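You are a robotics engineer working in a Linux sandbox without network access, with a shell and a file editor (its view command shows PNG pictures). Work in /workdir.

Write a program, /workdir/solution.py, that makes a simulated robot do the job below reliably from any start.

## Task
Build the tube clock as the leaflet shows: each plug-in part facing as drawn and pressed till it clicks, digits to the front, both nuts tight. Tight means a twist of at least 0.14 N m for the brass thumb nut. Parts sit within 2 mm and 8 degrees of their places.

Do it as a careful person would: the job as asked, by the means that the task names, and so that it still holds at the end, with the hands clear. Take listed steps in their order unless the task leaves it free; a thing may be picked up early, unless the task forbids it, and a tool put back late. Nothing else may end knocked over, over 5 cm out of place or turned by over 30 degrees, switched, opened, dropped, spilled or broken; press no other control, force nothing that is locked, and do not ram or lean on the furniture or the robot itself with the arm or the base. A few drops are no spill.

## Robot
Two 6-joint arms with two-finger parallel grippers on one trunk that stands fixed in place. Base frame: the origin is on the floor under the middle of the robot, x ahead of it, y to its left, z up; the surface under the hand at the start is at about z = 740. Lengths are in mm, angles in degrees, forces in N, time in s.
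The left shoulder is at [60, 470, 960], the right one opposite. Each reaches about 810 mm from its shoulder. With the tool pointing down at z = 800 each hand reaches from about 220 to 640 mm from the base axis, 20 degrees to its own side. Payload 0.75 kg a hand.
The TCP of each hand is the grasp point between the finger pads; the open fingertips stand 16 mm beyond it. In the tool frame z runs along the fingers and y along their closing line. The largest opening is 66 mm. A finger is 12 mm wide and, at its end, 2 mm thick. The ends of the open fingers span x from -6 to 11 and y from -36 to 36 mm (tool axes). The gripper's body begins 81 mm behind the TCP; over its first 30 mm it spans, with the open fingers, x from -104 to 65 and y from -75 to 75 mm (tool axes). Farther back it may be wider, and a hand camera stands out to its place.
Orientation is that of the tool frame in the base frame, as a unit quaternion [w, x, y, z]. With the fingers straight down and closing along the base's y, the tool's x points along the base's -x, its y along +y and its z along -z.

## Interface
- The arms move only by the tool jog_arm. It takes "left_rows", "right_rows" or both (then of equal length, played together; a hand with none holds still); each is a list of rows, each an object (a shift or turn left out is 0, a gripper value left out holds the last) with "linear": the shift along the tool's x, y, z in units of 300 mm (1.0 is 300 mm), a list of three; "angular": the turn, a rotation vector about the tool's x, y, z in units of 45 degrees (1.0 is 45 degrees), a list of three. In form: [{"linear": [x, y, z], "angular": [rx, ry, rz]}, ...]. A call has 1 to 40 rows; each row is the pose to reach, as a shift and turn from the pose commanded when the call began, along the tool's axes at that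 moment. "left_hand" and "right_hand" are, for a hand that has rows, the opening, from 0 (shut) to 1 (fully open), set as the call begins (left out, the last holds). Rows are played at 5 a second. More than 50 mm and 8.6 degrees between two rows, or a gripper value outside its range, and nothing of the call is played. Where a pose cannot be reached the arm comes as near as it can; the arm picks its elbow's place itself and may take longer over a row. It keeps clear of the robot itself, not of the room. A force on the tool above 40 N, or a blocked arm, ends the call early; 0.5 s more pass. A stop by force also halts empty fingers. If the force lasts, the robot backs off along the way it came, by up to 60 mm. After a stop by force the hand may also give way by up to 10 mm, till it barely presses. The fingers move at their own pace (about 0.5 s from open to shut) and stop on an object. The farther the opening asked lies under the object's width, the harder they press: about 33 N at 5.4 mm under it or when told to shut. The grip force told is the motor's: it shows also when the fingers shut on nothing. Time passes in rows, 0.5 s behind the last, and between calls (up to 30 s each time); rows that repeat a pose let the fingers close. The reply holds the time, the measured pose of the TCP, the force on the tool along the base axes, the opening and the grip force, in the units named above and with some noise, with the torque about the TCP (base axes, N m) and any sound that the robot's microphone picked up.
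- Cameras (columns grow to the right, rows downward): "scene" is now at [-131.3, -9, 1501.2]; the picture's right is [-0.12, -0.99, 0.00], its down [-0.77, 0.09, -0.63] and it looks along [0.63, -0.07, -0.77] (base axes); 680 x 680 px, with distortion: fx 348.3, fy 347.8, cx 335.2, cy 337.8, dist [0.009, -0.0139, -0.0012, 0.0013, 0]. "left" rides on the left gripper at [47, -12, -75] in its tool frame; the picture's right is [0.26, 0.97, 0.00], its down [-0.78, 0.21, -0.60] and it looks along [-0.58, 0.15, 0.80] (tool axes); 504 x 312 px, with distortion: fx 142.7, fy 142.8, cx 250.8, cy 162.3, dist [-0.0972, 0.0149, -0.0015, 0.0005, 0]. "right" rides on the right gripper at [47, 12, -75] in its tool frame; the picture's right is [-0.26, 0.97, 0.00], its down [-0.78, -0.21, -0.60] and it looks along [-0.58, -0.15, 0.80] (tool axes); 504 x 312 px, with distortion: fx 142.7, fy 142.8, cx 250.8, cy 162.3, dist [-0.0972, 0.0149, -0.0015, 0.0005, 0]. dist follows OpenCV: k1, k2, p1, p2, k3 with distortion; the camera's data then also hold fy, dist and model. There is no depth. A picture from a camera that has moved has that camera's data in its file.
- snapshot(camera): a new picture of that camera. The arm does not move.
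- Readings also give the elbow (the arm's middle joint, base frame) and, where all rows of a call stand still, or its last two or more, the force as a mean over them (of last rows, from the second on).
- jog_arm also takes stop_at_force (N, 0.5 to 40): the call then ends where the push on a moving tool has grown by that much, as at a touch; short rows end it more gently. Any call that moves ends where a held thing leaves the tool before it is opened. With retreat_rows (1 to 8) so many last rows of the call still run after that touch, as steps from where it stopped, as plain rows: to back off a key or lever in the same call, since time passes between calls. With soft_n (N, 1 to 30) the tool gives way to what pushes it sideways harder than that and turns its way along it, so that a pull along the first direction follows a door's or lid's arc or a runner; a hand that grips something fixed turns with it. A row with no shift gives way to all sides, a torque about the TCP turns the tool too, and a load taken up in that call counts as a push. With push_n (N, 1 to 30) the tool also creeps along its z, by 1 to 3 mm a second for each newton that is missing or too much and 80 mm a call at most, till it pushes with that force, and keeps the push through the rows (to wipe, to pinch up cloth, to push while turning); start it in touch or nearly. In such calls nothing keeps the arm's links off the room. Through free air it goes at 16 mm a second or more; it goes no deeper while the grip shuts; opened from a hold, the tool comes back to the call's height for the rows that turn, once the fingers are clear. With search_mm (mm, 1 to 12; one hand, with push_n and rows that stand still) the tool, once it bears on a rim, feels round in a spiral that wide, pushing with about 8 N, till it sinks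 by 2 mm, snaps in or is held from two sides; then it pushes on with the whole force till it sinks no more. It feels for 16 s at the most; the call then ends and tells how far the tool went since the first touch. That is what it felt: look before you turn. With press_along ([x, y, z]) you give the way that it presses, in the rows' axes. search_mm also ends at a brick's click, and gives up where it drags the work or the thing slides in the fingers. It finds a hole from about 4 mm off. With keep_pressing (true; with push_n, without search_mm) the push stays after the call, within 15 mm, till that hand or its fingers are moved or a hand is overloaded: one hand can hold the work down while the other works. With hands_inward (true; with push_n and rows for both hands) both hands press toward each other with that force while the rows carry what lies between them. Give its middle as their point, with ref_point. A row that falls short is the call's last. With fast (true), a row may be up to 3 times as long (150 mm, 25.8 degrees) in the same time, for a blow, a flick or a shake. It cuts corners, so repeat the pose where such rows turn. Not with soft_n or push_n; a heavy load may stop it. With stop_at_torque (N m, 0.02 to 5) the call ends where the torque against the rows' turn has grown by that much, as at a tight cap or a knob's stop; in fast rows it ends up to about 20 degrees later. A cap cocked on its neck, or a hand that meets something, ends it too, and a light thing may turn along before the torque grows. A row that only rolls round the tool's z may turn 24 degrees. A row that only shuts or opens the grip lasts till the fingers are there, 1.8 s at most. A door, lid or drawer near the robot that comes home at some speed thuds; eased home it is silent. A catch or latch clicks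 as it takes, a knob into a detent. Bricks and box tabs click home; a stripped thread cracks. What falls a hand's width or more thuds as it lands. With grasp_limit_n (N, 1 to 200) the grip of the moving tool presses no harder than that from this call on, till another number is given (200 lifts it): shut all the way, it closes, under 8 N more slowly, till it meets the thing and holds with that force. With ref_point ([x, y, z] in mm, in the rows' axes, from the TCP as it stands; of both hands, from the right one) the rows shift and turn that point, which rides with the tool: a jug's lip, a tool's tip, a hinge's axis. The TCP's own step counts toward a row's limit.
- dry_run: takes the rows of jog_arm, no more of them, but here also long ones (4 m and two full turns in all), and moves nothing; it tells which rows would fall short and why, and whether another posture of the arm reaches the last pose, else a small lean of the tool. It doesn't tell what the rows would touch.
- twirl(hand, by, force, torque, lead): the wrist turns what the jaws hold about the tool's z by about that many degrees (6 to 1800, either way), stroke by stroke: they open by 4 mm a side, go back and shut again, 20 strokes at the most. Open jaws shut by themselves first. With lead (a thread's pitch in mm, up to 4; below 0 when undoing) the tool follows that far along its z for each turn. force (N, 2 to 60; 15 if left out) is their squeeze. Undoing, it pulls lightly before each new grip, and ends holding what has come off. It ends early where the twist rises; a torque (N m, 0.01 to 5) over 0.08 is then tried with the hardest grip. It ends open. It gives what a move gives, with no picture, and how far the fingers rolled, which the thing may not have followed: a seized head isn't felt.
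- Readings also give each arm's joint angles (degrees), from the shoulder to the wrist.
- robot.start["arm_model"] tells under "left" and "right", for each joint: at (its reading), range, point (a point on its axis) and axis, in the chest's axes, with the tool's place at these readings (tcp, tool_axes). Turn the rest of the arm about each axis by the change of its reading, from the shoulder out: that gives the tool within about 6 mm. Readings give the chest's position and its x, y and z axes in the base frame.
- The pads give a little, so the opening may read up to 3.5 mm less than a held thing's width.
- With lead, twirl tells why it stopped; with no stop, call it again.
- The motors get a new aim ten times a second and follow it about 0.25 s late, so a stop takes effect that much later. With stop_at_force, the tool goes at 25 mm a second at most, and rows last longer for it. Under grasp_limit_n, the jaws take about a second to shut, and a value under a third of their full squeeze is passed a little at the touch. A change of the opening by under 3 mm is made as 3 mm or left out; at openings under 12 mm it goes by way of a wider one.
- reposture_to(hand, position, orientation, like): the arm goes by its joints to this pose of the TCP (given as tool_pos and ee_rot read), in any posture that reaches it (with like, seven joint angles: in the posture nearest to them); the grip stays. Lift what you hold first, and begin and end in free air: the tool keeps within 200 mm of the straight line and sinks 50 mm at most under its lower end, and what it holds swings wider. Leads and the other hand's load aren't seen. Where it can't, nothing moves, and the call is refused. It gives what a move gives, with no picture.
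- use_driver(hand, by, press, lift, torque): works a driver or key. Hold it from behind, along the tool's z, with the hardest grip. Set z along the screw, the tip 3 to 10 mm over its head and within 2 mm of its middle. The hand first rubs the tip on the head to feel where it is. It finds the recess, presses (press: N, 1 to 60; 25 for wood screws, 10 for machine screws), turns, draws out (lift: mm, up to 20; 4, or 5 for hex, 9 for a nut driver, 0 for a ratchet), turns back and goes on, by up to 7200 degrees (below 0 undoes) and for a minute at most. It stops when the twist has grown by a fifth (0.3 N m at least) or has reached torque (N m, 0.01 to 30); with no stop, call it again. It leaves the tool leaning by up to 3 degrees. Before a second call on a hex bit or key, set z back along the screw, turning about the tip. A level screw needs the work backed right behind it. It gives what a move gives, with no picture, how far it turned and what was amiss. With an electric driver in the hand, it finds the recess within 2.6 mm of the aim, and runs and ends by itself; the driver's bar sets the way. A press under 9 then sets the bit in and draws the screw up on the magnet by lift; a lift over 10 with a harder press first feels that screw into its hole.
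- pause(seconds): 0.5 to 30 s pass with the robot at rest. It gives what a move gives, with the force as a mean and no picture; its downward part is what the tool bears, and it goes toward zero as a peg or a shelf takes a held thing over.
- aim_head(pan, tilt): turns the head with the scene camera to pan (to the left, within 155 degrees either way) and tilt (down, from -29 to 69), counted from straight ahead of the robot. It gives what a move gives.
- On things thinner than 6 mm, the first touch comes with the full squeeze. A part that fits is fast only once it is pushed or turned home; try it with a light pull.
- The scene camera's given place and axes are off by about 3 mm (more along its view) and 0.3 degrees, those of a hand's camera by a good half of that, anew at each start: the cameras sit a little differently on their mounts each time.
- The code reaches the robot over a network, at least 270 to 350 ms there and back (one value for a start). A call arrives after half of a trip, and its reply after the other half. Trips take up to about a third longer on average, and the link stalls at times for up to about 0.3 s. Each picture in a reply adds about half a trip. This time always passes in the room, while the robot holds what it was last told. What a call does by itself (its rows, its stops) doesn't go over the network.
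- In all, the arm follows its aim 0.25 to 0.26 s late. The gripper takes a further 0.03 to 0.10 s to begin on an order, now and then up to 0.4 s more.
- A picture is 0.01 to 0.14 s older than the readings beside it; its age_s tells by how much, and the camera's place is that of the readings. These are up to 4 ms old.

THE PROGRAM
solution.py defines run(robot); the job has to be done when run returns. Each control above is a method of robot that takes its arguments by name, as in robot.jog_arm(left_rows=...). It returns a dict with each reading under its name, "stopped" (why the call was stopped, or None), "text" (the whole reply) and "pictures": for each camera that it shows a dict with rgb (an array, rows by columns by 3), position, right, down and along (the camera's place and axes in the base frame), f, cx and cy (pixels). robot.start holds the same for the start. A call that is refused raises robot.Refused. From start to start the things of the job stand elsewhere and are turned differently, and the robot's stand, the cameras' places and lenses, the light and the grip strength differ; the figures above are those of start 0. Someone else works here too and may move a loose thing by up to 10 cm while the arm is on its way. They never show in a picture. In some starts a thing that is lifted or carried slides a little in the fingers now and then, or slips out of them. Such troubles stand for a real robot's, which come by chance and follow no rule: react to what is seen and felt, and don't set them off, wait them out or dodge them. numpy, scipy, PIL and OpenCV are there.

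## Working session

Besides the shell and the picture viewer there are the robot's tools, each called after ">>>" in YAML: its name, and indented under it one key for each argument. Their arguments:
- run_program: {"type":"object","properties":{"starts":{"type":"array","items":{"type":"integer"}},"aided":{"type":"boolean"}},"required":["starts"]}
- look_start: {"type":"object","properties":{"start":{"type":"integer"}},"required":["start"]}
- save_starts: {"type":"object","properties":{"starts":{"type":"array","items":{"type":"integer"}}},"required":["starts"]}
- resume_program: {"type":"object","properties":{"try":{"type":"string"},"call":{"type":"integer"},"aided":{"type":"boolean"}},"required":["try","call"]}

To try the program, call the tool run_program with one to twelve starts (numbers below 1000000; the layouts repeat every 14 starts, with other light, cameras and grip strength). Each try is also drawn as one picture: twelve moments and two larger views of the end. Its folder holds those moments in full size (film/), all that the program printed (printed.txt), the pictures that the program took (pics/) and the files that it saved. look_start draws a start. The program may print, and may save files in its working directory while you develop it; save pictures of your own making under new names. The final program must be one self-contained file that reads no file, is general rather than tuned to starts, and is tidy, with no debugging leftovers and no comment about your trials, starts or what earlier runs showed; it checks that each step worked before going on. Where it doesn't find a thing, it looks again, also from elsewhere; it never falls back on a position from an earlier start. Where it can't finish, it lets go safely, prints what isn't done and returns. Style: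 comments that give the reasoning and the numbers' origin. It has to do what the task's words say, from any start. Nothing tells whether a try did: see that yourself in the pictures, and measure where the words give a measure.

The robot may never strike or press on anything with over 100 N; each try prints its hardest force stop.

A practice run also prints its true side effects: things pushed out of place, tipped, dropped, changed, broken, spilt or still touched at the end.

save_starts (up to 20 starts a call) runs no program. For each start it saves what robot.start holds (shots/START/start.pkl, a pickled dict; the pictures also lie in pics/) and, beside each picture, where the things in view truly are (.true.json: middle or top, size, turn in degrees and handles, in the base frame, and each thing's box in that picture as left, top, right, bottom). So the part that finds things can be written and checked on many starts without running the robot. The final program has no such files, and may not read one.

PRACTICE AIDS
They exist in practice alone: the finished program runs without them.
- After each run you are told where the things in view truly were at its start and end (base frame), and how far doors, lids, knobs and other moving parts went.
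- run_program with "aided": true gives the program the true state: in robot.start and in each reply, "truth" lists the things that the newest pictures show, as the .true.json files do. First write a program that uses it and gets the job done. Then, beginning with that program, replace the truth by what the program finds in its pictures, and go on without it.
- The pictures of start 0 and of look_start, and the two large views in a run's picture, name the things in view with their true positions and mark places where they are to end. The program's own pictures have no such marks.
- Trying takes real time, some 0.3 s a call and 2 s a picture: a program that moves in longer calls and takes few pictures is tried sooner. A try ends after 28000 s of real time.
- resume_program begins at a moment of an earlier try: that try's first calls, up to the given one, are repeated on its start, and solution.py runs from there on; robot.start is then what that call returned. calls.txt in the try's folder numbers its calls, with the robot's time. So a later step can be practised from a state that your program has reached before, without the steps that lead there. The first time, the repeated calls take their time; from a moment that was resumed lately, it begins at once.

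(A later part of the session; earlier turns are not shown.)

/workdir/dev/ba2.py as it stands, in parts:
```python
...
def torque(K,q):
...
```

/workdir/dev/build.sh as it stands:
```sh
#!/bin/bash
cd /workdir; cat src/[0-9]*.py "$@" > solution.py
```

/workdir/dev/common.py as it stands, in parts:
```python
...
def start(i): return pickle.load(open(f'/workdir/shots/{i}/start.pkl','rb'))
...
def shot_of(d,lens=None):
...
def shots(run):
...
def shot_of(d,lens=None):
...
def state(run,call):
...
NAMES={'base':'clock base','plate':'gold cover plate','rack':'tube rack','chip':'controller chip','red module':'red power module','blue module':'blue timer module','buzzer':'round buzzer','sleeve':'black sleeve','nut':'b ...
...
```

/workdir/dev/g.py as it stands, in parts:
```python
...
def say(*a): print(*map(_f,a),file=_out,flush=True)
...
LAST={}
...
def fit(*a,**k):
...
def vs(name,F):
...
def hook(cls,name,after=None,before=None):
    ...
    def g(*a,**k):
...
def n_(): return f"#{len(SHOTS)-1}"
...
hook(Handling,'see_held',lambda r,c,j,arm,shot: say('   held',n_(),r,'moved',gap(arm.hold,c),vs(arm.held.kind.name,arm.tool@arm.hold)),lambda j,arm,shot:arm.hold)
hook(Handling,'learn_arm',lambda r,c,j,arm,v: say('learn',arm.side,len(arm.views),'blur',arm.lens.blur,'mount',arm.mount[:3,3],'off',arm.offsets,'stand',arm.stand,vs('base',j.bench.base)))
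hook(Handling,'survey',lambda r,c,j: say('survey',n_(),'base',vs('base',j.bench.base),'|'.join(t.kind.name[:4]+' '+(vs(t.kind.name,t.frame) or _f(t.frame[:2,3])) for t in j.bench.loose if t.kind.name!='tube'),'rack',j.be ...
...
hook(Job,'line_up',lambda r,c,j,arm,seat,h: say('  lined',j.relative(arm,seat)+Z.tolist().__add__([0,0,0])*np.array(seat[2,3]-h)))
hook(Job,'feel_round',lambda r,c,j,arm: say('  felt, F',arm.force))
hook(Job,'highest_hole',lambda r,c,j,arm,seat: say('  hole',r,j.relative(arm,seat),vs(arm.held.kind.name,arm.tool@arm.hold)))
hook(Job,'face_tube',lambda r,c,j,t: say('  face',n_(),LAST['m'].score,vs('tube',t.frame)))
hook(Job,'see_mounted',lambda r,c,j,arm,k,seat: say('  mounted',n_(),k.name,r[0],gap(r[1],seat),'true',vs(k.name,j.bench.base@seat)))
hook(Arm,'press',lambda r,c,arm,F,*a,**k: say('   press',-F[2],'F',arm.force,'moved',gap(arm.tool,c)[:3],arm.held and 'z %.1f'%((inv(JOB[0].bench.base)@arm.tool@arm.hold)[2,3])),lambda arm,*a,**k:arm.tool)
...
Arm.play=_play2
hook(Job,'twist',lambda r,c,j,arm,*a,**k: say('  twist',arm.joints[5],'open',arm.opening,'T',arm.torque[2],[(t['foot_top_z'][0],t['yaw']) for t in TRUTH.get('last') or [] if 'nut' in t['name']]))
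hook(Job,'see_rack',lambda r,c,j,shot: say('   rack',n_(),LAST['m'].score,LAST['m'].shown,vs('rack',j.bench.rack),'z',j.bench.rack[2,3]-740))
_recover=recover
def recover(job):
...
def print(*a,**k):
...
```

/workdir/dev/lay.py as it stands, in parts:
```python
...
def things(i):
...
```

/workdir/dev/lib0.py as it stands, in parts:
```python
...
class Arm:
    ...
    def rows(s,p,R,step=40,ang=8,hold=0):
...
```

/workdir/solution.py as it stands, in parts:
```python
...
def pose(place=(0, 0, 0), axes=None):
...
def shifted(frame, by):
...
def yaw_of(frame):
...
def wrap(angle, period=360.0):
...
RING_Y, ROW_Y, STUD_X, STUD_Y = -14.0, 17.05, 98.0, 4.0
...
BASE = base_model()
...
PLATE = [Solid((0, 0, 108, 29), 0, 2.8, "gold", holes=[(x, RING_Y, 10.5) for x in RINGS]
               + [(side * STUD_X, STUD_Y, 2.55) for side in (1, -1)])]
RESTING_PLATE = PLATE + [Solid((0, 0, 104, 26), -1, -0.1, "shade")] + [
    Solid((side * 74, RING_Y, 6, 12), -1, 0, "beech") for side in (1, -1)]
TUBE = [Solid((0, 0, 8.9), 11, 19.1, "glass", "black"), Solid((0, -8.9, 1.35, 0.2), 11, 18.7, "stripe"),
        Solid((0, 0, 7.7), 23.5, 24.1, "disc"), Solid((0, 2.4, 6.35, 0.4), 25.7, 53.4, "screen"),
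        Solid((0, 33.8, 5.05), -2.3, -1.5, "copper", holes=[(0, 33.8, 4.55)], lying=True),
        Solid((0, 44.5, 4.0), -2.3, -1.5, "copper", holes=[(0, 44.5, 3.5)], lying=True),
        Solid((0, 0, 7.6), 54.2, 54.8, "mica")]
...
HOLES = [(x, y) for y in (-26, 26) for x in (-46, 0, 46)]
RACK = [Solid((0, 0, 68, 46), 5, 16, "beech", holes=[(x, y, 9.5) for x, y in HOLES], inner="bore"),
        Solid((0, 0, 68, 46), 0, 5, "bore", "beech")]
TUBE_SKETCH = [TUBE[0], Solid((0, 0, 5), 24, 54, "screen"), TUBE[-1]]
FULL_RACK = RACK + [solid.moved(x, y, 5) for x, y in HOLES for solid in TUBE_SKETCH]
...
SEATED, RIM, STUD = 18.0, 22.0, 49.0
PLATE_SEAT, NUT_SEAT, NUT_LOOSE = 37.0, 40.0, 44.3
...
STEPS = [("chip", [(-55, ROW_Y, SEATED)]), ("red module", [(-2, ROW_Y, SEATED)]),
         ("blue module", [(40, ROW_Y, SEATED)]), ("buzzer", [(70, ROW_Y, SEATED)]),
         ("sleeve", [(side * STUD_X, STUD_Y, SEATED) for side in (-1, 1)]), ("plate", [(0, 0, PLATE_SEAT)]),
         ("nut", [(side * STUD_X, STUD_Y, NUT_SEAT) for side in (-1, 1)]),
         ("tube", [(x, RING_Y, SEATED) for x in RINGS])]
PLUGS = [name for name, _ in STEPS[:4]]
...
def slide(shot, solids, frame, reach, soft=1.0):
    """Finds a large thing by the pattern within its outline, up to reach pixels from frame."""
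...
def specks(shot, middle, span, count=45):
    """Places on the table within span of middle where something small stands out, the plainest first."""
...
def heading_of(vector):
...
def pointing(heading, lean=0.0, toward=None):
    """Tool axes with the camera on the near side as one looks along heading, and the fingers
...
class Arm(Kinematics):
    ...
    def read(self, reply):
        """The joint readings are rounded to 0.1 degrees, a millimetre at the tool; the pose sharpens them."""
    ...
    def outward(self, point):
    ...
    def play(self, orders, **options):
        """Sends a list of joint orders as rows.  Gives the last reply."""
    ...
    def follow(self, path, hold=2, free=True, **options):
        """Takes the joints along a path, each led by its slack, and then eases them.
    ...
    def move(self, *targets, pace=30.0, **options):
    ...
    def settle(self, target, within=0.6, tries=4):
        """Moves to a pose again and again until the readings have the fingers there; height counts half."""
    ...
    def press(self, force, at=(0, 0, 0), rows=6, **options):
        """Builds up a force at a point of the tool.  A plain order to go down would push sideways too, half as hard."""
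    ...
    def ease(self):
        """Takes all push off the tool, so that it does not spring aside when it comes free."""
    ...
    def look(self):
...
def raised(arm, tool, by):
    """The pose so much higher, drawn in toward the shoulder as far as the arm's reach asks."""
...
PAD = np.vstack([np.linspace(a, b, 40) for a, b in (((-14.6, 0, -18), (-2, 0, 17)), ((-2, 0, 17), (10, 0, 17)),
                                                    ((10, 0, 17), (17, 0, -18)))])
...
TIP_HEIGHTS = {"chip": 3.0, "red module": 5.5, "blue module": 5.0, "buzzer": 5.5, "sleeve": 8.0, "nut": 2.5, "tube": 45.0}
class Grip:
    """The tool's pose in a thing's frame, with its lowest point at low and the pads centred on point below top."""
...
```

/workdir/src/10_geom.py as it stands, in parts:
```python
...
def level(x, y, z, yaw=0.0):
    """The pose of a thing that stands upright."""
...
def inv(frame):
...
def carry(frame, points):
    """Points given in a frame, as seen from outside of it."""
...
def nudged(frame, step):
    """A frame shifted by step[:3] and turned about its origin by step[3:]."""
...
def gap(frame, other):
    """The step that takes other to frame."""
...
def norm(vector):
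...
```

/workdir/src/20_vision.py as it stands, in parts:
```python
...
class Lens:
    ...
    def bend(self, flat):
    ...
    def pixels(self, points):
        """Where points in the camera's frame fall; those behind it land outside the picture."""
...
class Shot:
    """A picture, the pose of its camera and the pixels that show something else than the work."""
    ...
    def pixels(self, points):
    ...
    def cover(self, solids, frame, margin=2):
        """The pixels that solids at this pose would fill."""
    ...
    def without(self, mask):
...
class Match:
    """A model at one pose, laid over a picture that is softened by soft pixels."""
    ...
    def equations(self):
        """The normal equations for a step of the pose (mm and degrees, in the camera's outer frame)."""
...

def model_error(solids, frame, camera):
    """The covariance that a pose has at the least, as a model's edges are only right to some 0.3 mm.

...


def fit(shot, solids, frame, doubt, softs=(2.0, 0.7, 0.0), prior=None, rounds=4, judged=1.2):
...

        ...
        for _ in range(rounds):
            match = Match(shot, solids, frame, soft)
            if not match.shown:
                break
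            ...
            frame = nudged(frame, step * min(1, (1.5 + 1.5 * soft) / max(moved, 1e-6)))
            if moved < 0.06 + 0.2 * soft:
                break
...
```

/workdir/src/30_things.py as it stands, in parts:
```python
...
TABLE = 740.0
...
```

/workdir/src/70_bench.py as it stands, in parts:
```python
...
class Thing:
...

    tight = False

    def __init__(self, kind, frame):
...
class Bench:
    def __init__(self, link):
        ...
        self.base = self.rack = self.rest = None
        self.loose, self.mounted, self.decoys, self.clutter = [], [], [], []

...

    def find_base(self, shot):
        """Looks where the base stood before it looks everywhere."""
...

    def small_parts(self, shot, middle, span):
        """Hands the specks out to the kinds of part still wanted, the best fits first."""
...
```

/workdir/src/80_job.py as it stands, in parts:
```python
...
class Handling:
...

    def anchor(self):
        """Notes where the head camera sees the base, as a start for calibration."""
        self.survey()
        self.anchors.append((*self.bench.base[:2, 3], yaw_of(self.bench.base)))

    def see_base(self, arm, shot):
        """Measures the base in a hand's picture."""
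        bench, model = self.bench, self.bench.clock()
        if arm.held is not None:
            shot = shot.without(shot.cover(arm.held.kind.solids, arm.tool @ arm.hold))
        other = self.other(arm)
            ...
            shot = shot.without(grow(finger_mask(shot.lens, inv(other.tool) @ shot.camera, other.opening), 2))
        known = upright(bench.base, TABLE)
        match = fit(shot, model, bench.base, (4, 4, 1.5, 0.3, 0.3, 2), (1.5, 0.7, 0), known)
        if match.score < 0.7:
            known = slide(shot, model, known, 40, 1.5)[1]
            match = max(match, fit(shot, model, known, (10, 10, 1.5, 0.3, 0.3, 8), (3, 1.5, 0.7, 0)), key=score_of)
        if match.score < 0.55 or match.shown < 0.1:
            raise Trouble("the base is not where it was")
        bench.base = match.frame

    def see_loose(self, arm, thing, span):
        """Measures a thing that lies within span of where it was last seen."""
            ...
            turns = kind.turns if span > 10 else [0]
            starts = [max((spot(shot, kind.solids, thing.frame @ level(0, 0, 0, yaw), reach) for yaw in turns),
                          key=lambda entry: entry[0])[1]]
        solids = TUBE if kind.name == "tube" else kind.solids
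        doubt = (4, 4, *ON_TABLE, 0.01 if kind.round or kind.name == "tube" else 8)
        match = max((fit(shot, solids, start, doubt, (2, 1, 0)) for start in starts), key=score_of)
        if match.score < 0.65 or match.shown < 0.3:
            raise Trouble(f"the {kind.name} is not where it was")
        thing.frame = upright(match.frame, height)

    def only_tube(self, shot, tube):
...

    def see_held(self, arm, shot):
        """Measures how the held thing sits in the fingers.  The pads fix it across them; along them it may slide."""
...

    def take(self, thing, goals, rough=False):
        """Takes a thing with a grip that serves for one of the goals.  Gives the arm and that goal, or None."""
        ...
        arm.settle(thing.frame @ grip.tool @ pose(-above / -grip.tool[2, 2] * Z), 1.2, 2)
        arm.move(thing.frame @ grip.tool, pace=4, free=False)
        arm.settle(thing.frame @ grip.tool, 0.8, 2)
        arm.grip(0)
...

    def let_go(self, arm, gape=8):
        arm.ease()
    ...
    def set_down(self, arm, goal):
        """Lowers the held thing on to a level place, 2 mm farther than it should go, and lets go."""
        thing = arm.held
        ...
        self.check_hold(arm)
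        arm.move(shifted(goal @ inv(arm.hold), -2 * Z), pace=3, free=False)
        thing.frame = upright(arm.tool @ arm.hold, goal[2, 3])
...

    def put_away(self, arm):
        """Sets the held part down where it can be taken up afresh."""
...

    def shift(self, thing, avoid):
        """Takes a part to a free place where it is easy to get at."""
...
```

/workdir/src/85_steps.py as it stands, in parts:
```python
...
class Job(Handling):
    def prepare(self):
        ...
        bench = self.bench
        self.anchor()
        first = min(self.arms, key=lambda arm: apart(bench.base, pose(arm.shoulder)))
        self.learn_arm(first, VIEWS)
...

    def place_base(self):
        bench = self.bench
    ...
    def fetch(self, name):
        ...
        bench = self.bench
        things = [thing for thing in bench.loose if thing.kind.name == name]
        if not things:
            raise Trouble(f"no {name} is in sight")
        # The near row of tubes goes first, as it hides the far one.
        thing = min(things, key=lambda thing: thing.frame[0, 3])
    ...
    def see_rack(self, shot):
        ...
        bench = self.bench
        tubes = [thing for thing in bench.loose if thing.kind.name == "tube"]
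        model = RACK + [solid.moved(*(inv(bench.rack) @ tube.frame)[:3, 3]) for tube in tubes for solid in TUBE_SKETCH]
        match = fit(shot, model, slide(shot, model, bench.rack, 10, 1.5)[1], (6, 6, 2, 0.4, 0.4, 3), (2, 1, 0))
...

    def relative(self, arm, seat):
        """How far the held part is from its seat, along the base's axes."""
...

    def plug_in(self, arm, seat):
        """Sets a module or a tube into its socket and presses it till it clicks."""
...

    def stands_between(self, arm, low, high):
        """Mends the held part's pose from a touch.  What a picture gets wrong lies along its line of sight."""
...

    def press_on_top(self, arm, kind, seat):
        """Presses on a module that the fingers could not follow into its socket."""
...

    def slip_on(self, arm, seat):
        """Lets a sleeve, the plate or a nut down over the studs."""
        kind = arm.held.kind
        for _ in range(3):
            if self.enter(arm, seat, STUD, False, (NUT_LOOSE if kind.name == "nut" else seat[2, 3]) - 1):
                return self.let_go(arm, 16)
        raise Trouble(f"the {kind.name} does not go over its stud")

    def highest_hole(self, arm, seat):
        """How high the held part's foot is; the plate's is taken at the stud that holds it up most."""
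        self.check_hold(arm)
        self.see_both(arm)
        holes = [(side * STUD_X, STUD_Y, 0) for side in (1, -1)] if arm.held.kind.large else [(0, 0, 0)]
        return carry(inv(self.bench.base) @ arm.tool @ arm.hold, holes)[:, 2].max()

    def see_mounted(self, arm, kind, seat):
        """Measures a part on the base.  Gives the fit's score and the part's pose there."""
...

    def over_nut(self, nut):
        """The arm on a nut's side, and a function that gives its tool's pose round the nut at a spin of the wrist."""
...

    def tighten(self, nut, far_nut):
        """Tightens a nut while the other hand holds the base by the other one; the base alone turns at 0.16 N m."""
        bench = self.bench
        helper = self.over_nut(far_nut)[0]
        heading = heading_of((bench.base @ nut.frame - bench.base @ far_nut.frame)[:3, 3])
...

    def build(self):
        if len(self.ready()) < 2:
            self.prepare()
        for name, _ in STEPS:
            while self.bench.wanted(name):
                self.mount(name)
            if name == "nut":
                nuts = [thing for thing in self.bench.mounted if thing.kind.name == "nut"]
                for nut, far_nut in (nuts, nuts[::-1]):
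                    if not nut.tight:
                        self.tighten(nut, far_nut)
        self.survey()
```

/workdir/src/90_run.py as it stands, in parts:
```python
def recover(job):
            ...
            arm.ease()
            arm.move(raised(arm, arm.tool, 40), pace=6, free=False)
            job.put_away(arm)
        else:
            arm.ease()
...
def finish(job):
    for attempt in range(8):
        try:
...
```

View /workdir/v/a.png

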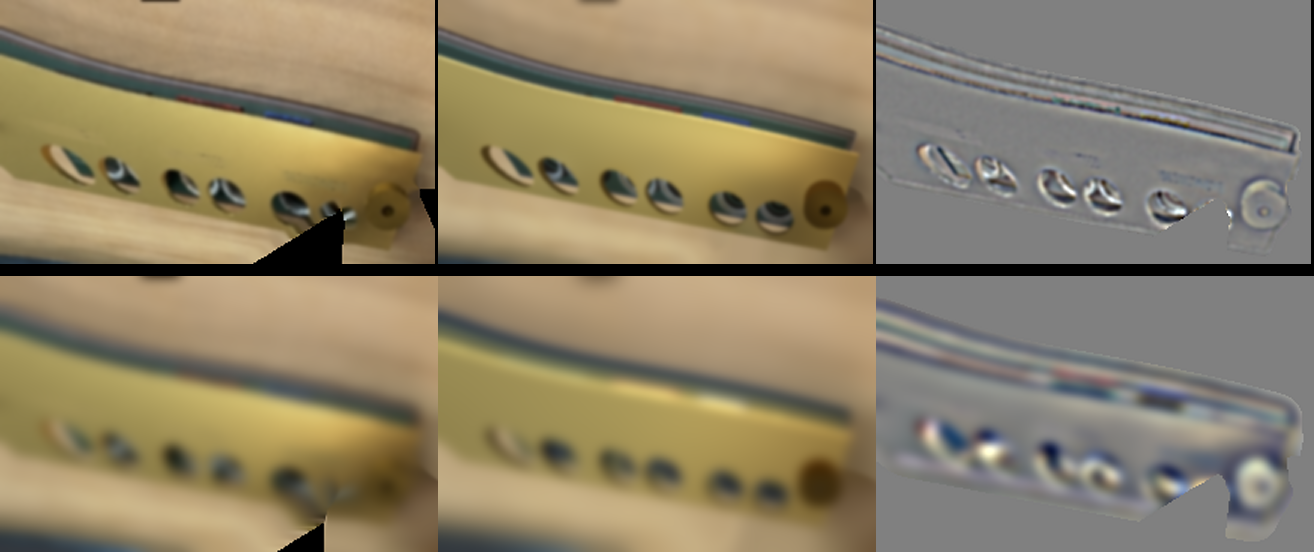

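```bash
cd /workdir/dev; cat > b4.py <<'EOF'
from common import *
import time
def fit2(shot, solids, frame, doubt, softs=(2.0, 0.7, 0.0), prior=None, rounds=4, judged=1.2, K=0, boost=1, stop=0.2):
    prior = frame if prior is None else prior
    pull = np.diag(1 / np.square(np.asarray(doubt, float)))
    sure, floor = pull, model_error(solids, frame, shot.camera)
    for soft in softs:
        for _ in range(rounds):
            match = Match(shot, solids, frame, soft, stiff=3+K*soft**2)
            if not match.shown: break
            information, urge = match.equations()
            information = information/(1+(boost-1)*min(soft,1))
            trust = np.linalg.inv(np.eye(6) + information @ floor)
            sure = pull + trust @ information
            step = np.linalg.solve(sure, trust @ urge - pull @ gap(frame, prior))
            before = shot.pixels(carry(frame, solids[0].corners))
            moved = np.median(np.linalg.norm(shot.pixels(carry(nudged(frame, step), solids[0].corners)) - before, axis=-1))
            frame = nudged(frame, step * min(1, (1.5 + 1.5 * soft) / max(moved, 1e-6)))
            if moved < 0.06 + stop * soft: break
    match = Match(shot, solids, frame, judged); match.sure = sure
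    return match
for run,i,call in (('032_start1',96,451),('032_start4',80,389),('032_start4',52,220)):
    S=shots(run); d=S[i]; sh=shot_of(d); J=state(run,call)
    for t in J.bench.mounted:
        if t.kind.name=='plate': t.frame=level(0,0,36.5)
    M=J.bench.clock()
    if d['held']: sh=sh.without(sh.cover(KINDS[d['held'][0]].solids,d['camera']@inv(d['mount'])@d['held'][1]))
    ref=max((fit(sh,M,d['base']@level(0,0,0,y),(6,6,1.5,.5,.5,4),(5,3,1.5,.7,0)) for y in (0,-3,3)),key=score_of); print(run,i,'ref',round(ref.score,2),gap(ref.frame,d['base']))
    for K,boost,stop in ((100,1,.2),(100,1,.08),(0,2,.08),(100,2,.08),(2000,1.5,.08)):
        ok=[];t=time.time()
        for k in range(8):
            a=k*np.pi/4; F=nudged(ref.frame,np.array([5*np.cos(a),5*np.sin(a),0,0,0,(-1)**k*2.5]))
            m=fit2(sh,M,F,(4,4,1.5,.5,.5,3),(3.5,1.5,0),upright(F,TABLE),K=K,boost=boost,stop=stop); ok.append(norm(gap(m.frame,ref.frame)[:3]))
        print('   ',K,boost,stop,np.round(ok,1),round((time.time()-t)/8,2))
EOF
export OMP_NUM_THREADS=1; timeout 570 python b4.py
```

```text
032_start1 96 ref 0.79 [-4.25 -1.27  0.51 -0.07 -0.16 -2.96]
    100 1 0.2 [0.3 0.2 0.1 0.1 0.2 0.4 0.5 0.4] 1.4
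    100 1 0.08 [0.3 0.2 0.1 0.1 0.2 0.4 0.4 0.4] 1.45
    0 2 0.08 [0.2 0.1 0.1 0.7 1.2 0.2 0.3 0.3] 1.54
    100 2 0.08 [0.3 0.2 0.1 0.1 0.2 0.3 0.4 0.4] 1.55
    2000 1.5 0.08 [0.4 0.2 0.2 0.2 0.3 0.4 0.5 0.4] 1.92
032_start4 80 ref 0.71 [ 0.73 -1.2   0.15  0.06 -0.14 -1.81]
    100 1 0.2 [0.9 0.6 0.5 0.4 0.5 0.7 0.9 0.9] 1.29
    100 1 0.08 [0.8 0.6 0.5 0.4 0.6 0.7 0.9 0.8] 1.34
    0 2 0.08 [0.6 0.3 0.2 3.6 4.9 2.9 0.6 0.6] 1.4
    100 2 0.08 [0.8 0.6 0.5 0.4 0.6 0.7 0.8 0.8] 1.36
    2000 1.5 0.08 [0.8 0.6 0.6 0.5 0.6 0.8 0.9 0.9] 1.36
032_start4 52 ref 0.85 [ 0.54 -0.8   0.58 -0.02 -0.   -0.36]
    100 1 0.2 [0.1 0.5 0.5 0.6 0.6 0.2 4.9 0.1] 0.52
    100 1 0.08 [0.1 0.5 0.5 0.6 0.2 0.2 0.2 0.1] 0.78
    0 2 0.08 [0.2 0.5 0.5 0.6 0.3 0.1 0.2 0.2] 0.67
    100 2 0.08 [0.2 0.5 0.5 0.6 0.4 0.1 0.1 0.1] 0.6
    2000 1.5 0.08 [0.1 0.5 0.5 0.6 0.4 0.1 0.1 0.1] 0.56
```

```bash
cd /workdir; python - <<'EOF'
def sub(f,a,b,n=1):
    s=open(f).read(); assert s.count(a)>=1,(f,a); open(f,'w').write(s.replace(a,b) if n==0 else s.replace(a,b,n))
def cut(f,a,b,new):
    s=open(f).read(); i=s.index(a); j=s.index(b,i) if b else len(s); open(f,'w').write(s[:i]+new+s[j:])
sub('src/20_vision.py','''            match = Match(shot, solids, frame, soft)
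            if not match.shown:''','''            # Far from the answer, free colours would soak up the misfit that has to move the model.
            match = Match(shot, solids, frame, soft, stiff=3 + 100 * soft ** 2)
            if not match.shown:''')
sub('src/20_vision.py','if moved < 0.06 + 0.2 * soft:','if moved < 0.06 + 0.1 * soft:')

B='src/70_bench.py'
sub(B,'    tight = False\n','    snug = tight = False\n')
cut(B,'    def find_base(self','    def small_parts','''    def find_again(self, shot, kind, solids, frame):
        """Looks where a large thing stood before it looks everywhere."""
        if frame is not None:
            match = fit(shot, solids, upright(frame, TABLE), (10, 10, *ON_TABLE, 5), (2, 1, 0), judged=0)
            if match.score > 0.55:
                return upright(match.frame, TABLE)
        return self.find_large(shot, kind, solids, None if solids is kind.solids else solids)

    def of_kind(self, name):
        return [thing for thing in self.loose if thing.kind.name == name]

    def stock(self):
        """The model of the rack with the tubes that are left in it."""
        return RACK + [solid.moved(*(inv(self.rack) @ tube.frame)[:3, 3])
                       for tube in self.of_kind("tube") for solid in TUBE_SKETCH]

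    def move_rack(self, rack):
        """The rack looks the same half a turn round; its tubes go with it the shorter way."""
        if rack[:2, 0] @ self.rack[:2, 0] < 0:
            rack = rack @ level(0, 0, 0, 180)
        for tube in self.of_kind("tube"):
            tube.frame = rack @ inv(self.rack) @ tube.frame
        self.rack = rack

    def mend(self, by):
        """Corrects all that the head camera has told by a shift that the hands have found."""
        self.amiss, self.clutter = self.amiss + by, self.clutter + by
        for thing in self.loose:
            thing.frame = shifted(thing.frame, by)
        self.rack, self.rest = (None if frame is None else shifted(frame, by) for frame in (self.rack, self.rest))

    def survey(self, shot):
        """Takes stock of all things in a picture of the bench.  What it does not show is kept as known."""
        base = self.find_again(shot, KINDS["base"], self.clock() if self.mounted else BASE, self.base)
        if base is None:
            raise Trouble("the base is not in sight")
        self.base, self.loose = base, self.of_kind("tube")
        shot = shot.without(shot.cover(self.clock(), base, 1))
        if self.rack is None:
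            self.rack = self.find_large(shot, KINDS["rack"], FULL_RACK)
            if self.rack is not None:
                self.loose += [Thing(KINDS["tube"], self.rack @ level(x, y, 5)) for x, y in HOLES]
        else:
            rack = self.find_again(shot, KINDS["rack"], self.stock(), self.rack)
            self.move_rack(self.rack if rack is None else rack)
        if self.rack is not None:
            shot = shot.without(shot.cover(self.stock(), self.rack, 1))
        if self.wanted("plate"):
            plate = self.find_large(shot, KINDS["plate"], RESTING_PLATE)
            if plate is not None:
                self.loose.append(Thing(KINDS["plate"], plate))
                self.rest = upright(plate, TABLE)
                shot = shot.without(shot.cover(PLATE, plate, 1))
        self.clutter = specks(shot, BENCH, BENCH_SPAN)
        self.loose += self.small_parts(shot, BENCH, BENCH_SPAN)

''')
sub(B,'self.loose, self.mounted, self.decoys, self.clutter = [], [], [], []','self.loose, self.mounted, self.decoys, self.clutter = [], [], [], np.zeros((0, 3))')

J='src/80_job.py'
cut(J,'    def anchor(self):','    def see_base','''    def learn_arms(self, *lessons):
        """Calibrates on the base where the head camera has just seen it, and then that camera on the arms."""
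        bench, seen = self.bench, self.bench.base
        self.anchors.append((*seen[:2, 3], yaw_of(seen)))
        for arm, views in lessons:
            self.learn_arm(arm, views)
        bench.mend(bench.base[:3, 3] - seen[:3, 3])

''')
cut(J,'        known = upright(bench.base, TABLE)\n        match = fit','    def see_loose','''        known = upright(bench.base, TABLE)
        match = fit(shot, model, bench.base, (4, 4, 1.5, 0.5, 0.5, 3), (3, 1.2, 0), known)
        if match.score < 0.62:
            known = max((slide(shot, model, known @ level(0, 0, 0, yaw), 40, 1.5) for yaw in (0, 7, -7)), key=first_of)[1]
            match = max(match, fit(shot, model, known, (10, 10, 1.5, 0.5, 0.5, 8), (3, 1.5, 0.7, 0)), key=score_of)
        if match.score < 0.5 or match.shown < 0.1:
            raise Trouble("the base is not where it was")
        bench.base = match.frame

''')
sub('src/20_vision.py','def model_error(','def first_of(entry):\n    return entry[0]\n\n\ndef model_error(')
sub(J,'''for yaw in turns),
                          key=lambda entry: entry[0])[1]]''','''for yaw in turns), key=first_of)[1]]''')
sub(J,'''        doubt = (4, 4, *ON_TABLE, 0.01 if kind.round or kind.name == "tube" else 8)
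''','''        doubt = (4, 4, 2, 0.3, 0.3, 8) if kind.large else (4, 4, *ON_TABLE, 0.01 if kind.round or kind.name == "tube" else 8)
''')
sub(J,'''            raise Trouble(f"the {kind.name} is not where it was")
        thing.frame = upright(match.frame, height)
''','''            self.bench.decoys.append(thing)
            raise Trouble(f"the {kind.name} is not where it was")
        thing.frame = upright(match.frame, match.frame[2, 3] if kind.large else height)
''')
cut(J,'    def see_held(self','    def take(self','''    def see_gripped(self, arm):
        """Measures a thing that the pads have closed on, while it still stands and its height is known."""
        shot, kind = arm.look(), arm.held.kind
        doubt = (1.5, 1.5, 0.2, 0.3, 0.3, 0.01 if kind.round else 2)
        match = fit(shot, TUBE if kind.name == "tube" else kind.solids, arm.tool @ arm.hold, doubt, (2, 1, 0))
        if match.score > 0.6:
            arm.hold = inv(arm.tool) @ match.frame
        arm.taken, arm.pushed = arm.hold, False

    def see_held(self, arm, shot):
        """Measures how the held thing sits in the fingers.

        The pads fix it across them.  By its weight it slides down or swings; after a push it may be anywhere along them.
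        """
        kind = arm.held.kind
        doubt = (1.5, 1.5, 2, 2, 5, 1.5) if kind.large else (1.5 if arm.pushed else 0.4, 0.3, 2, 0.5, 3, 0.5)
        match = fit(Shot(shot.image, shot.lens, arm.mount, shot.hidden), TUBE if kind.name == "tube" else kind.solids,
                    arm.hold, doubt, (2, 1, 0), arm.taken)
        middles = [shot.lens.pixels(carry(inv(arm.mount) @ hold, Z * kind.size[-1] / 2)) for hold in (match.frame, arm.taken)]
        if match.score > 0.55:
            # Against the busy board a small part is only good to a pixel, so less than that is no slide.
            arm.hold = match.frame if kind.large or norm(np.subtract(*middles)) > 1.0 else arm.taken
        return match.score

    def check_hold(self, arm):
        """No part is under 5 mm wide, and the pads give by 3.5 mm at most."""
        if arm.held is not None and arm.opening < 1.5:
            name, arm.held = arm.held.kind.name, None
            raise Trouble(f"the {name} is no longer in the hand")

    def feel_table(self, arm, thing, grip):
        """Lets the open fingertips down on the table beside a part.

        Far from the base the arm's height is some 3 mm off, and the pictures' error lies along their line of sight.
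        """
        tool, sight = thing.frame @ grip.tool, thing.frame[:3, 3] - (arm.tool @ arm.mount)[:3, 3]
        arm.move(tool, shifted(tool, Z * (thing.frame[2, 3] - 6 - carry(tool, PAD)[:, 2].min())), pace=4, free=False)
        felt = carry(arm.tool, PAD)[:, 2].min()
        thing.frame = shifted(thing.frame, sight * np.clip(felt - thing.frame[2, 3], -5, 3) / sight[2])

''')
cut(J,'        arm.move(thing.frame @ grip.tool, pace=4, free=False)\n        arm.settle(thing.frame @ grip.tool, 0.8, 2)','    def let_go','''        if thing.kind.name in TIP_HEIGHTS and thing.frame[2, 3] < TABLE + 4 and thing.kind.name != "tube":
            self.feel_table(arm, thing, grip)
        arm.move(thing.frame @ grip.tool, pace=4, free=False)
        arm.settle(thing.frame @ grip.tool, 0.9, 3, height=1.5)
        arm.grip(0)
        arm.held, arm.hold = thing, inv(arm.tool) @ thing.frame
        # The pads have drawn the thing to their middle.
        arm.hold[1, 3] = inv(grip.tool)[1, 3]
        if thing in self.bench.loose:
            self.bench.loose.remove(thing)
        self.check_hold(arm)
        self.see_gripped(arm)
        if not -4.5 < arm.opening - grip.width < 2:
            raise Trouble(f"the {thing.kind.name} sits askew in the fingers")
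        arm.move(raised(arm, arm.tool, 15), pace=5, free=False)
        arm.move(raised(arm, arm.tool, 15), pace=8)
        self.check_hold(arm)
        return arm, goal

''')
sub(J,'''"""Lowers the held thing on to a level place, 2 mm farther than it should go, and lets go."""''','''"""Lowers the held thing on to a level place, 3 mm farther than it should go, and lets go."""''')
sub(J,'''        arm.move(shifted(goal @ inv(arm.hold), -2 * Z), pace=3, free=False)''','''        arm.move(shifted(goal @ inv(arm.hold), -3 * Z), pace=3, free=False)''')

S='src/85_steps.py'
cut(S,'        self.anchor()\n        first','    def place_base','''        self.survey()
        first = min(self.arms, key=lambda arm: apart(bench.base, pose(arm.shoulder)))
        self.learn_arms((first, VIEWS))
        self.place_base()
        self.survey()
        self.learn_arms((first, VIEWS[3:6]), (self.other(first), VIEWS))

''')
sub(S,'things = [thing for thing in bench.loose if thing.kind.name == name]','things = bench.of_kind(name)')
cut(S,'        tubes = [thing for thing in bench.loose if thing.kind.name == "tube"]\n        model = RACK','    def relative','''        model = bench.stock()
        match = fit(shot, model, slide(shot, model, bench.rack, 10, 1.5)[1], (6, 6, 2, 0.4, 0.4, 3), (2, 1, 0))
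        if match.score < 0.5:
            raise Trouble("the rack is not where it was")
        bench.move_rack(upright(match.frame, match.frame[2, 3]))

''')
cut(S,'    def plug_in(self','    def stands_between','''    def foot(self, arm):
        """How high the held part is over the table; the plate's height is taken at the stud that holds it up most."""
        holes = [(side * STUD_X, STUD_Y, 0) for side in (1, -1)] if arm.held.kind.large else [(0, 0, 0)]
        return carry(inv(self.bench.base) @ arm.tool @ arm.hold, holes)[:, 2].max()

    def enter(self, arm, seat, mouth, feeling=False):
        """Takes the held part into an opening at that height.  Tells whether it went in.

        An order to go on down slides a part that stands on the rim outward by 0.4 of the way, so the step is short.
        """
        kind = arm.held.kind
        self.line_up(arm, seat, mouth)
        arm.move(self.over_seat(arm, seat, mouth - (2.5 if kind.name in PLUGS else 4)), pace=2, free=False)
        arm.pushed = True
        if kind.name in PLUGS:
            # The sockets have 0.5 mm of play and rub.  More than 5 N would tip a part that stands on the rim.
            arm.press(-5 * Z, (3, 0, 13))
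        if kind.large:
            self.see_both(arm)
        self.check_hold(arm)
        before = self.foot(arm)
        if feeling or (before > mouth - 1.7 and not kind.large):
            arm.play([arm.order] * 3, push_n=4, search_mm=3.5, press_along=(arm.tool[:3, :3].T @ -Z).tolist())
            self.check_hold(arm)
            sunk = before - self.foot(arm)
            arm.ease()
            self.see_both(arm)
            if sunk > 1.7:
                return True
        return self.foot(arm) < mouth - 1.7

    def plug_in(self, arm, seat):
        """Sets a module or a tube into its socket and presses it till it clicks."""
        kind = arm.held.kind
        self.link.heard = ""
        for attempt in range(4):
            inside = self.enter(arm, seat, RIM if kind.name in PLUGS else PLATE_SEAT + 3, attempt % 2)
            if not inside and norm(self.relative(arm, seat)[:2]) > 1.2 and "snap" not in self.link.heard:
                continue
            if kind.name == "tube":
                arm.move(self.over_seat(arm, seat, RIM - 1), pace=4, free=False)
            if not self.push_home(arm, (3, 0, 13), (9, 16)):
                # On a rim, a harder push would only tip the part in the fingers.
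                arm.ease()
                self.see_both(arm)
                if norm(self.relative(arm, seat)[:2]) > (1.5 if kind.name in PLUGS else 2.5):
                    continue
                if carry(inv(self.bench.base) @ arm.tool, PAD)[:, 2].min() < RIM + 1:
                    self.let_go(arm)
                    return self.press_on_top(arm, kind, seat)
                if not self.push_home(arm, (3, 0, 13), (21, 27)):
                    continue
            return self.let_go(arm)
        raise Trouble(f"the {kind.name} does not click home")

''')
cut(S,'    def stands_between','    def press_on_top','')
cut(S,'    def slip_on(self','    def see_mounted','''    def slip_on(self, arm, seat):
        """Lets a sleeve, the plate or a nut down over the studs."""
        kind = arm.held.kind
        rest = NUT_LOOSE if kind.name == "nut" else seat[2, 3]
        for attempt in range(4):
            if self.enter(arm, seat, STUD, attempt > 1):
                arm.move(self.over_seat(arm, seat, rest - 1), pace=4, free=False)
                self.check_hold(arm)
                self.see_both(arm)
                if self.foot(arm) < max(rest + 2.2, STUD - 6) and norm(self.relative(arm, seat)[:2]) < 3:
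                    return self.let_go(arm, 16)
        raise Trouble(f"the {kind.name} does not go over its stud")

''')
cut(S,'    def see_mounted(self','    def over_nut','''    def see_mounted(self, arm, thing):
        """Measures a part on the base.  Gives the fit's score and the part's pose there."""
        shot, kind = arm.look(), thing.kind
        self.see_base(arm, shot)
        shot = Shot(shot.image, shot.lens, inv(self.bench.base) @ shot.camera, shot.hidden)
        match = fit(shot, kind.solids, thing.frame, (2, 2, 2, 1, 1, 0.01 if kind.round else 4), (1.5, 0.7, 0))
        return match.score, match.frame

    def mount(self, name):
        arm, seat = self.fetch(name)
        thing = arm.held
        if name in PLUGS or name == "tube":
            self.plug_in(arm, seat)
        else:
            self.slip_on(arm, seat)
        thing.frame = pose((*seat[:2, 3], NUT_LOOSE if name == "nut" else seat[2, 3]))
        self.bench.mounted.append(thing)
        self.see_mounted(arm, thing)
        print(f"{name}: in place")

''')
cut(S,'    def over_nut(self','    def tighten','''    def nut_arm(self, nut):
        return min(self.arms, key=lambda arm: apart(self.bench.base @ nut.frame, pose(arm.shoulder)))

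    def grip_nut(self, nut, spin, aside=0.0):
        """Grips a nut from straight above at a spin of the wrist, so many mm off the wrist's axis."""
        arm = self.nut_arm(nut)

        def tool():
            at = carry(self.bench.base, nut.frame[:3, 3])
            return pose(at + 19 * Z, pointing(arm.outward(at) - spin)) @ pose(-aside * X) @ pose((*arm.bend[:2, 3], 0))

        if norm(gap(arm.tool, tool())[:3]) > 20:
            arm.grip(34)
            self.go(arm, shifted(tool(), 22 * Z))
        else:
            arm.move(shifted(tool(), 4 * Z))
        self.see_base(arm, arm.look())
        arm.move(tool(), pace=4, free=False)
        arm.settle(tool(), 0.8, 2)
        arm.grip(0)
        if abs(arm.opening - 19.5) > 2.5:
            raise Trouble("the nut is not between the fingers")
        return arm

    def run_down(self, nut):
        """Turns a nut down by strokes of the wrist till it meets the plate.  A stroke fills one call's 40 rows."""
        for _ in range(12):
            arm = self.grip_nut(nut, -150)
            stroke = [arm.joints + angle * np.eye(6)[5] for angle in np.arange(1, 40) * 7.7]
            nut.snug = bool(arm.follow(stroke, hold=0, free=False, stop_at_torque=0.06)["stopped"])
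            arm.ease()
            arm.grip(34)
            # The thread's pitch is 0.75 mm.
            nut.frame[2, 3] = max(nut.frame[2, 3] - 0.75 * (arm.joints[5] - stroke[0][5]) / 360, NUT_SEAT)
            if nut.snug:
                return arm.move(arm.tool @ pose(-40 * Z), pace=8)
        raise Trouble("the nut does not come down")

''')
cut(S,'        helper = self.over_nut(far_nut)[0]','    def build','''        helper, arm = self.nut_arm(far_nut), self.nut_arm(nut)
        heading = heading_of((bench.base @ nut.frame - bench.base @ far_nut.frame)[:3, 3])
        grip = Grip((0, 0), pointing(heading, 35), 2.5, 13, 21, 14, 0)
        helper.grip(grip.opening)
        self.go(helper, pose((bench.base @ far_nut.frame)[:3, 3]) @ grip.tool @ pose(-25 * Z))
        self.see_base(helper, helper.look())
        tool = pose((bench.base @ far_nut.frame)[:3, 3]) @ grip.tool
        helper.move(tool, pace=4, free=False)
        helper.settle(tool, 0.8, 2)
        helper.grip(0)
        helper.held, helper.hold = far_nut, inv(grip.tool)
        # The hand's short side, the camera's, faces the other hand as far as the wrist's range allows.
        self.grip_nut(nut, np.clip(wrap(arm.outward((bench.base @ nut.frame)[:3, 3]) - heading) - 40, -165, 85), 1.5)
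        twists = []
        while len(twists) < 16 and sum(twists[-2:]) < 2 * 0.25:
            arm.play([arm.order + 5 * np.eye(6)[5]] * 4)
            twists.append(arm.torque[2])
        self.let_go(arm, 14)
        self.let_go(helper, 14)
        reached = np.convolve(twists, (0.5, 0.5)).max()
        nut.snug, nut.tight = reached > 0.11, reached > 0.19
        if not nut.tight:
            raise Trouble("the nut slips in the fingers" if nut.snug else "the nut is not down yet")
        nut.frame[2, 3] = NUT_SEAT
        print(f"nut: tight at {reached:.2f} N m")

''')
cut(S,'    def build(self)',None,'''    def build(self):
        if len(self.ready()) < 2:
            self.prepare()
        for name, _ in STEPS:
            while self.bench.wanted(name):
                self.mount(name)
                # A nut is run down at once, as it lies loose on its stud.
                for nut in self.nuts(snug=False):
                    self.run_down(nut)
            if name == "nut":
                for nut in self.nuts(snug=False):
                    self.run_down(nut)
                nuts = self.nuts(snug=True)
                for nut, far_nut in (nuts, nuts[::-1]):
                    if not nut.tight:
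                        self.tighten(nut, far_nut)
        self.survey()

    def nuts(self, snug):
        return [thing for thing in self.bench.mounted if thing.kind.name == "nut" and thing.snug == snug]
''')
sub('src/90_run.py','for attempt in range(8):','for attempt in range(10):')
sub('src/90_run.py','''            arm.move(raised(arm, arm.tool, 40), pace=6, free=False)
            job.put_away(arm)''','''            arm.move(raised(arm, arm.tool, 40), pace=6, free=False)
            job.check_hold(arm)
            job.put_away(arm)''')

G='dev/g.py'
s=open(G).read()
import re
s='\n'.join(l for l in s.split('\n') if not any(k in l for k in ("hook(Job,'feel_round'","hook(Job,'highest_hole'","hook(Job,'twist'","hook(Job,'see_mounted'","hook(Handling,'learn_arm'")))
s=s.replace("_recover=recover","""hook(Handling,'learn_arm',lambda r,c,j,arm,v: say('learn',arm.side,len(arm.views),'blur',arm.lens.blur,'mount',arm.mount[:3,3]-arm.told_mount[:3,3],'off',arm.offsets,'stand',arm.stand,vs('base',j.bench.base)))
hook(Job,'see_mounted',lambda r,c,j,arm,t: say('  mounted',n_(),t.kind.name,r[0],gap(r[1],t.frame),'true',vs(t.kind.name,j.bench.base@t.frame)))
hook(Job,'enter',lambda r,c,j,arm,seat,mouth,*a: say('  enter',r,'foot',j.foot(arm)-mouth,j.relative(arm,seat)[[0,1,3,4,5]],vs(arm.held.kind.name,arm.tool@arm.hold)))
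hook(Handling,'feel_table',lambda r,c,j,arm,t,g: say('   table',arm.side,t.frame[2,3]-c[2,3],'F',arm.force,'miss',gap(arm.tool,t.frame@g.tool)[:3],vs(t.kind.name,t.frame)),lambda j,arm,t,g:t.frame)
hook(Handling,'see_gripped',lambda r,c,j,arm: say('   gripped',n_(),LAST['m'].score,'moved',gap(arm.hold,c),'tip',carry(inv(arm.hold),PAD)[:,2].min(),vs(arm.held.kind.name,arm.tool@arm.hold)),lambda j,arm:arm.hold)
hook(Job,'grip_nut',lambda r,c,j,*a: say('  nut open',r.opening,[(t['foot_top_z'][0],t['yaw']) for t in TRUTH.get('last') or [] if 'nut' in t['name']]))
_recover=recover""")
open(G,'w').write(s)
EOF
grep -n "width" src/8*.py src/9*.py; dev/build.sh dev/g.py; python -c "
import ast;ast.parse(open('/workdir/solution.py').read())"; python -m pyflakes solution.py 2>&1 | head; cat dev/det.py
```

```text
src/80_job.py:211:        if not -4.5 < arm.opening - grip.width < 2:
python3.13: No module named pyflakes
from common import *
from lay import things
NAMES={'base':'clock base','plate':'gold cover plate','rack':'tube rack','chip':'controller chip','red module':'red power module','blue module':'blue timer module','buzzer':'round buzzer','sleeve':'black sleeve','nut':'brass thumb nut'}
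def one(sh,T,tag):
    t0=time.time(); out=[]
    for k,kind in KINDS.items():
        c=search(sh,kind,np.array([510,-40,0]),(280,480),4); tr=[t for t in T if t['name']==NAMES[k]]; txt=[]
        for s,F in c[:3]:
            t=min(tr,key=lambda t:norm(F[:2,3]-t['centre'][:2])) if tr else None; d=norm(F[:2,3]-t['centre'][:2]) if t else 999
            if kind.large:
                m=fit(sh,kind.sketch if k=="plate" else kind.solids,F,(20,20,1,.1,.1,10),(2,1,0)); F=m.frame; d=norm(F[:2,3]-t['centre'][:2]) if t else 999
            txt.append((f"{s:.2f}"+(f"/{m.score:.2f}" if kind.large else ''))+(f"*{d:.0f}"+(f",{wrap(yaw_of(F)-t['yaw'],kind.period):.0f}" if kind.period else '') if d<16 else ''))
        if kind.large and c:
            m=fit(sh,kind.sketch if k=="plate" else kind.solids,c[0][1],(20,20,1,.1,.1,10),(2,1,0)); sh=sh.without(sh.cover(kind.solids,m.frame,1))
        out.append(k[:4]+' '+' '.join(txt))
    print(tag,'|'.join(out),round(time.time()-t0),flush=True)
if __name__=='__main__':
    for i in map(int,sys.argv[1:]):
        p=start(i)['pictures']['scene']; one(Shot(p['rgb'],Lens(p),camera_pose(p)),things(i),i)
```

```bash
cd /workdir; python - <<'EOF'
def sub(f,a,b,n=1):
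    s=open(f).read(); assert s.count(a)>=1,(f,a); open(f,'w').write(s.replace(a,b) if n==0 else s.replace(a,b,n))
def cut(f,a,b,new):
    s=open(f).read(); i=s.index(a); j=s.index(b,i) if b else len(s); open(f,'w').write(s[:i]+new+s[j:])
J='src/80_job.py'
cut(J,'        arm.grip(0)\n        arm.held, arm.hold = thing','        arm.move(raised(arm, arm.tool, 15), pace=5','''        arm.grip(0)
        # The pads give by 3.5 mm at most.
        if not -4.5 < arm.opening - grip.width < 2:
            self.let_go(arm, grip.opening - arm.opening)
            raise Trouble(f"the {thing.kind.name} is not square between the fingers")
        arm.held, arm.hold = thing, inv(arm.tool) @ thing.frame
        # The pads have drawn the thing to their middle.
        arm.hold[1, 3] = inv(grip.tool)[1, 3]
        if thing in self.bench.loose:
            self.bench.loose.remove(thing)
        self.see_gripped(arm)
''')
cut(J,'    def put_away(self','    def shift(self','')
sub('src/90_run.py','job.put_away(arm)','job.set_down(arm, thing.frame)')
sub('src/85_steps.py','''        if not things:
''','''        if not things:
            bench.decoys.clear()
''')
EOF
dev/build.sh dev/g.py; cat > dev/sv.py <<'EOF'
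from common import *
from lay import things
class L: pass
for i in map(int,sys.argv[1:]):
    st=start(i); l=L(); l.robot=L(); l.robot.start=st; b=Bench(l); p=st['pictures']['scene']; t0=time.time()
    sh=Shot(p['rgb'],b.lens,camera_pose(p)); T=things(i)
    try: b.survey(sh)
    except Trouble as e: print(i,e); continue
    def e(name,F):
        c=[t for t in T if t['name']==NAMES[name]]
        return '?' if not c else '%.0f'%min(norm(F[:2,3]-t['centre'][:2]) for t in c)
    t1=time.time()
    print(i,'base',e('base',b.base),'rack',b.rack is not None and e('rack',b.rack),*[t.kind.name[:3]+' '+e(t.kind.name,t.frame) for t in b.loose if t.kind.name!='tube'],round(t1-t0),end=' ')
    r=b.rack; b.survey(sh); print('again',round(time.time()-t1),np.round(gap(b.rack,r),1) if r is not None else '',flush=True)
EOF
cd dev; export OMP_NUM_THREADS=1; (timeout 500 python sv.py 1 2 3 4 5 6 7 > /tmp/a.txt &  timeout 500 python sv.py 8 9 10 11 12 13 0 > /tmp/b.txt; wait); cat /tmp/a.txt /tmp/b.txt
```

```text
1 base 5 rack ? sle 6 sle 6 nut 8 red 7 nut 8 blu 6 buz 8 chi 570 15 again 12 [ 0. -0.  0.  0.  0.  0.]
2 base 6 rack 7 pla 5 sle 6 nut 5 blu 7 chi 6 sle 205 red 308 nut 20 16 again 12 [ 0. -0.  0.  0.  0. -0.]
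3 base 6 rack 9 pla 9 nut 13 sle 9 sle 8 red 11 blu 6 chi 9 nut 11 buz ? 18 again 17 [ 0.  -0.1  0.   0.   0.  -0. ]
4 base 2 rack 0 pla 3 sle 2 sle 3 buz 2 chi 3 red 345 blu 349 nut 309 23 again 17 [ 0.  0.  0.  0.  0. -0.]
5 base 11 rack ? pla 13 sle 15 sle 10 nut 15 buz 11 nut 13 chi 13 blu 11 red 10 22 again 18 [-0.  0.  0.  0.  0. -0.]
6 base 3 rack ? pla 4 sle 4 sle 3 buz 4 red 3 nut 5 blu 2 chi 6 nut 319 24 again 18 [ 0. -0.  0.  0.  0.  0.]
7 base 10 rack 12 sle 10 sle 11 nut 12 blu 8 chi 116 red 11 22 again 17 [ 0.1  0.   0.   0.   0.  -0. ]
8 base 9 rack 11 sle 12 sle 12 chi 11 buz ? red 421 blu 601 nut 121 nut 24 15 again 13 [ 0.1  0.   0.   0.   0.  -0. ]
9 base 3 rack ? sle 3 sle 2 nut 5 nut 3 buz 3 chi 4 red 4 blu 8 19 again 15 [ 0.  0.  0.  0.  0. -0.]
10 base 8 rack ? pla 9 sle 9 nut 7 sle 11 blu 8 buz 9 chi 7 red 8 nut 148 20 again 17 [-0.  0.  0.  0.  0. -0.]
11 base 4 rack ? sle 5 sle 431 nut 6 blu 3 chi 389 nut 4 red 5 buz ? 19 again 16 [-0.  0.  0.  0.  0.  0.]
12 base 4 rack ? sle 2 sle 6 blu 3 red 3 buz 4 chi 6 nut 402 nut 138 19 again 17 [-0. -0.  0.  0.  0. -0.]
13 base 5 rack False pla 7 sle 7 sle 4 buz 6 nut 9 blu 8 chi 196 red 313 19 again 16 
0 base 4 rack ? pla 4 nut 5 sle 5 chi 4 buz 4 blu 3 red 2 sle 5 nut 112 18 again 16 [-0.  0.  0.  0.  0.  0.]
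```

```bash
cd /workdir; dev/build.sh dev/g.py; python -c "
import ast;ast.parse(open('/workdir/solution.py').read())"; grep -n "put_away\|stands_between\|highest_hole\|over_nut\|\.anchor()\|feel_round\|arm.width" solution.py; cat src/90_run.py
```

```text
def recover(job):
    """Gets the hands empty and clear, and takes stock anew."""
    for arm in job.arms:
        thing = arm.held
        if thing in job.bench.mounted:
            job.let_go(arm, 14)
        elif thing is not None:
            arm.ease()
            arm.move(raised(arm, arm.tool, 40), pace=6, free=False)
            job.check_hold(arm)
            job.set_down(arm, thing.frame)
        else:
            arm.ease()
            arm.grip(max(arm.opening, 30))
            arm.move(raised(arm, arm.tool, 40), pace=6, free=False)
    job.survey()


def finish(job):
    for attempt in range(10):
        try:
            if attempt:
                recover(job)
            job.build()
            return print("The clock is built.")
        except Trouble as trouble:
            print(f"Trying again: {trouble}.")
    print("The clock is not finished.")
```

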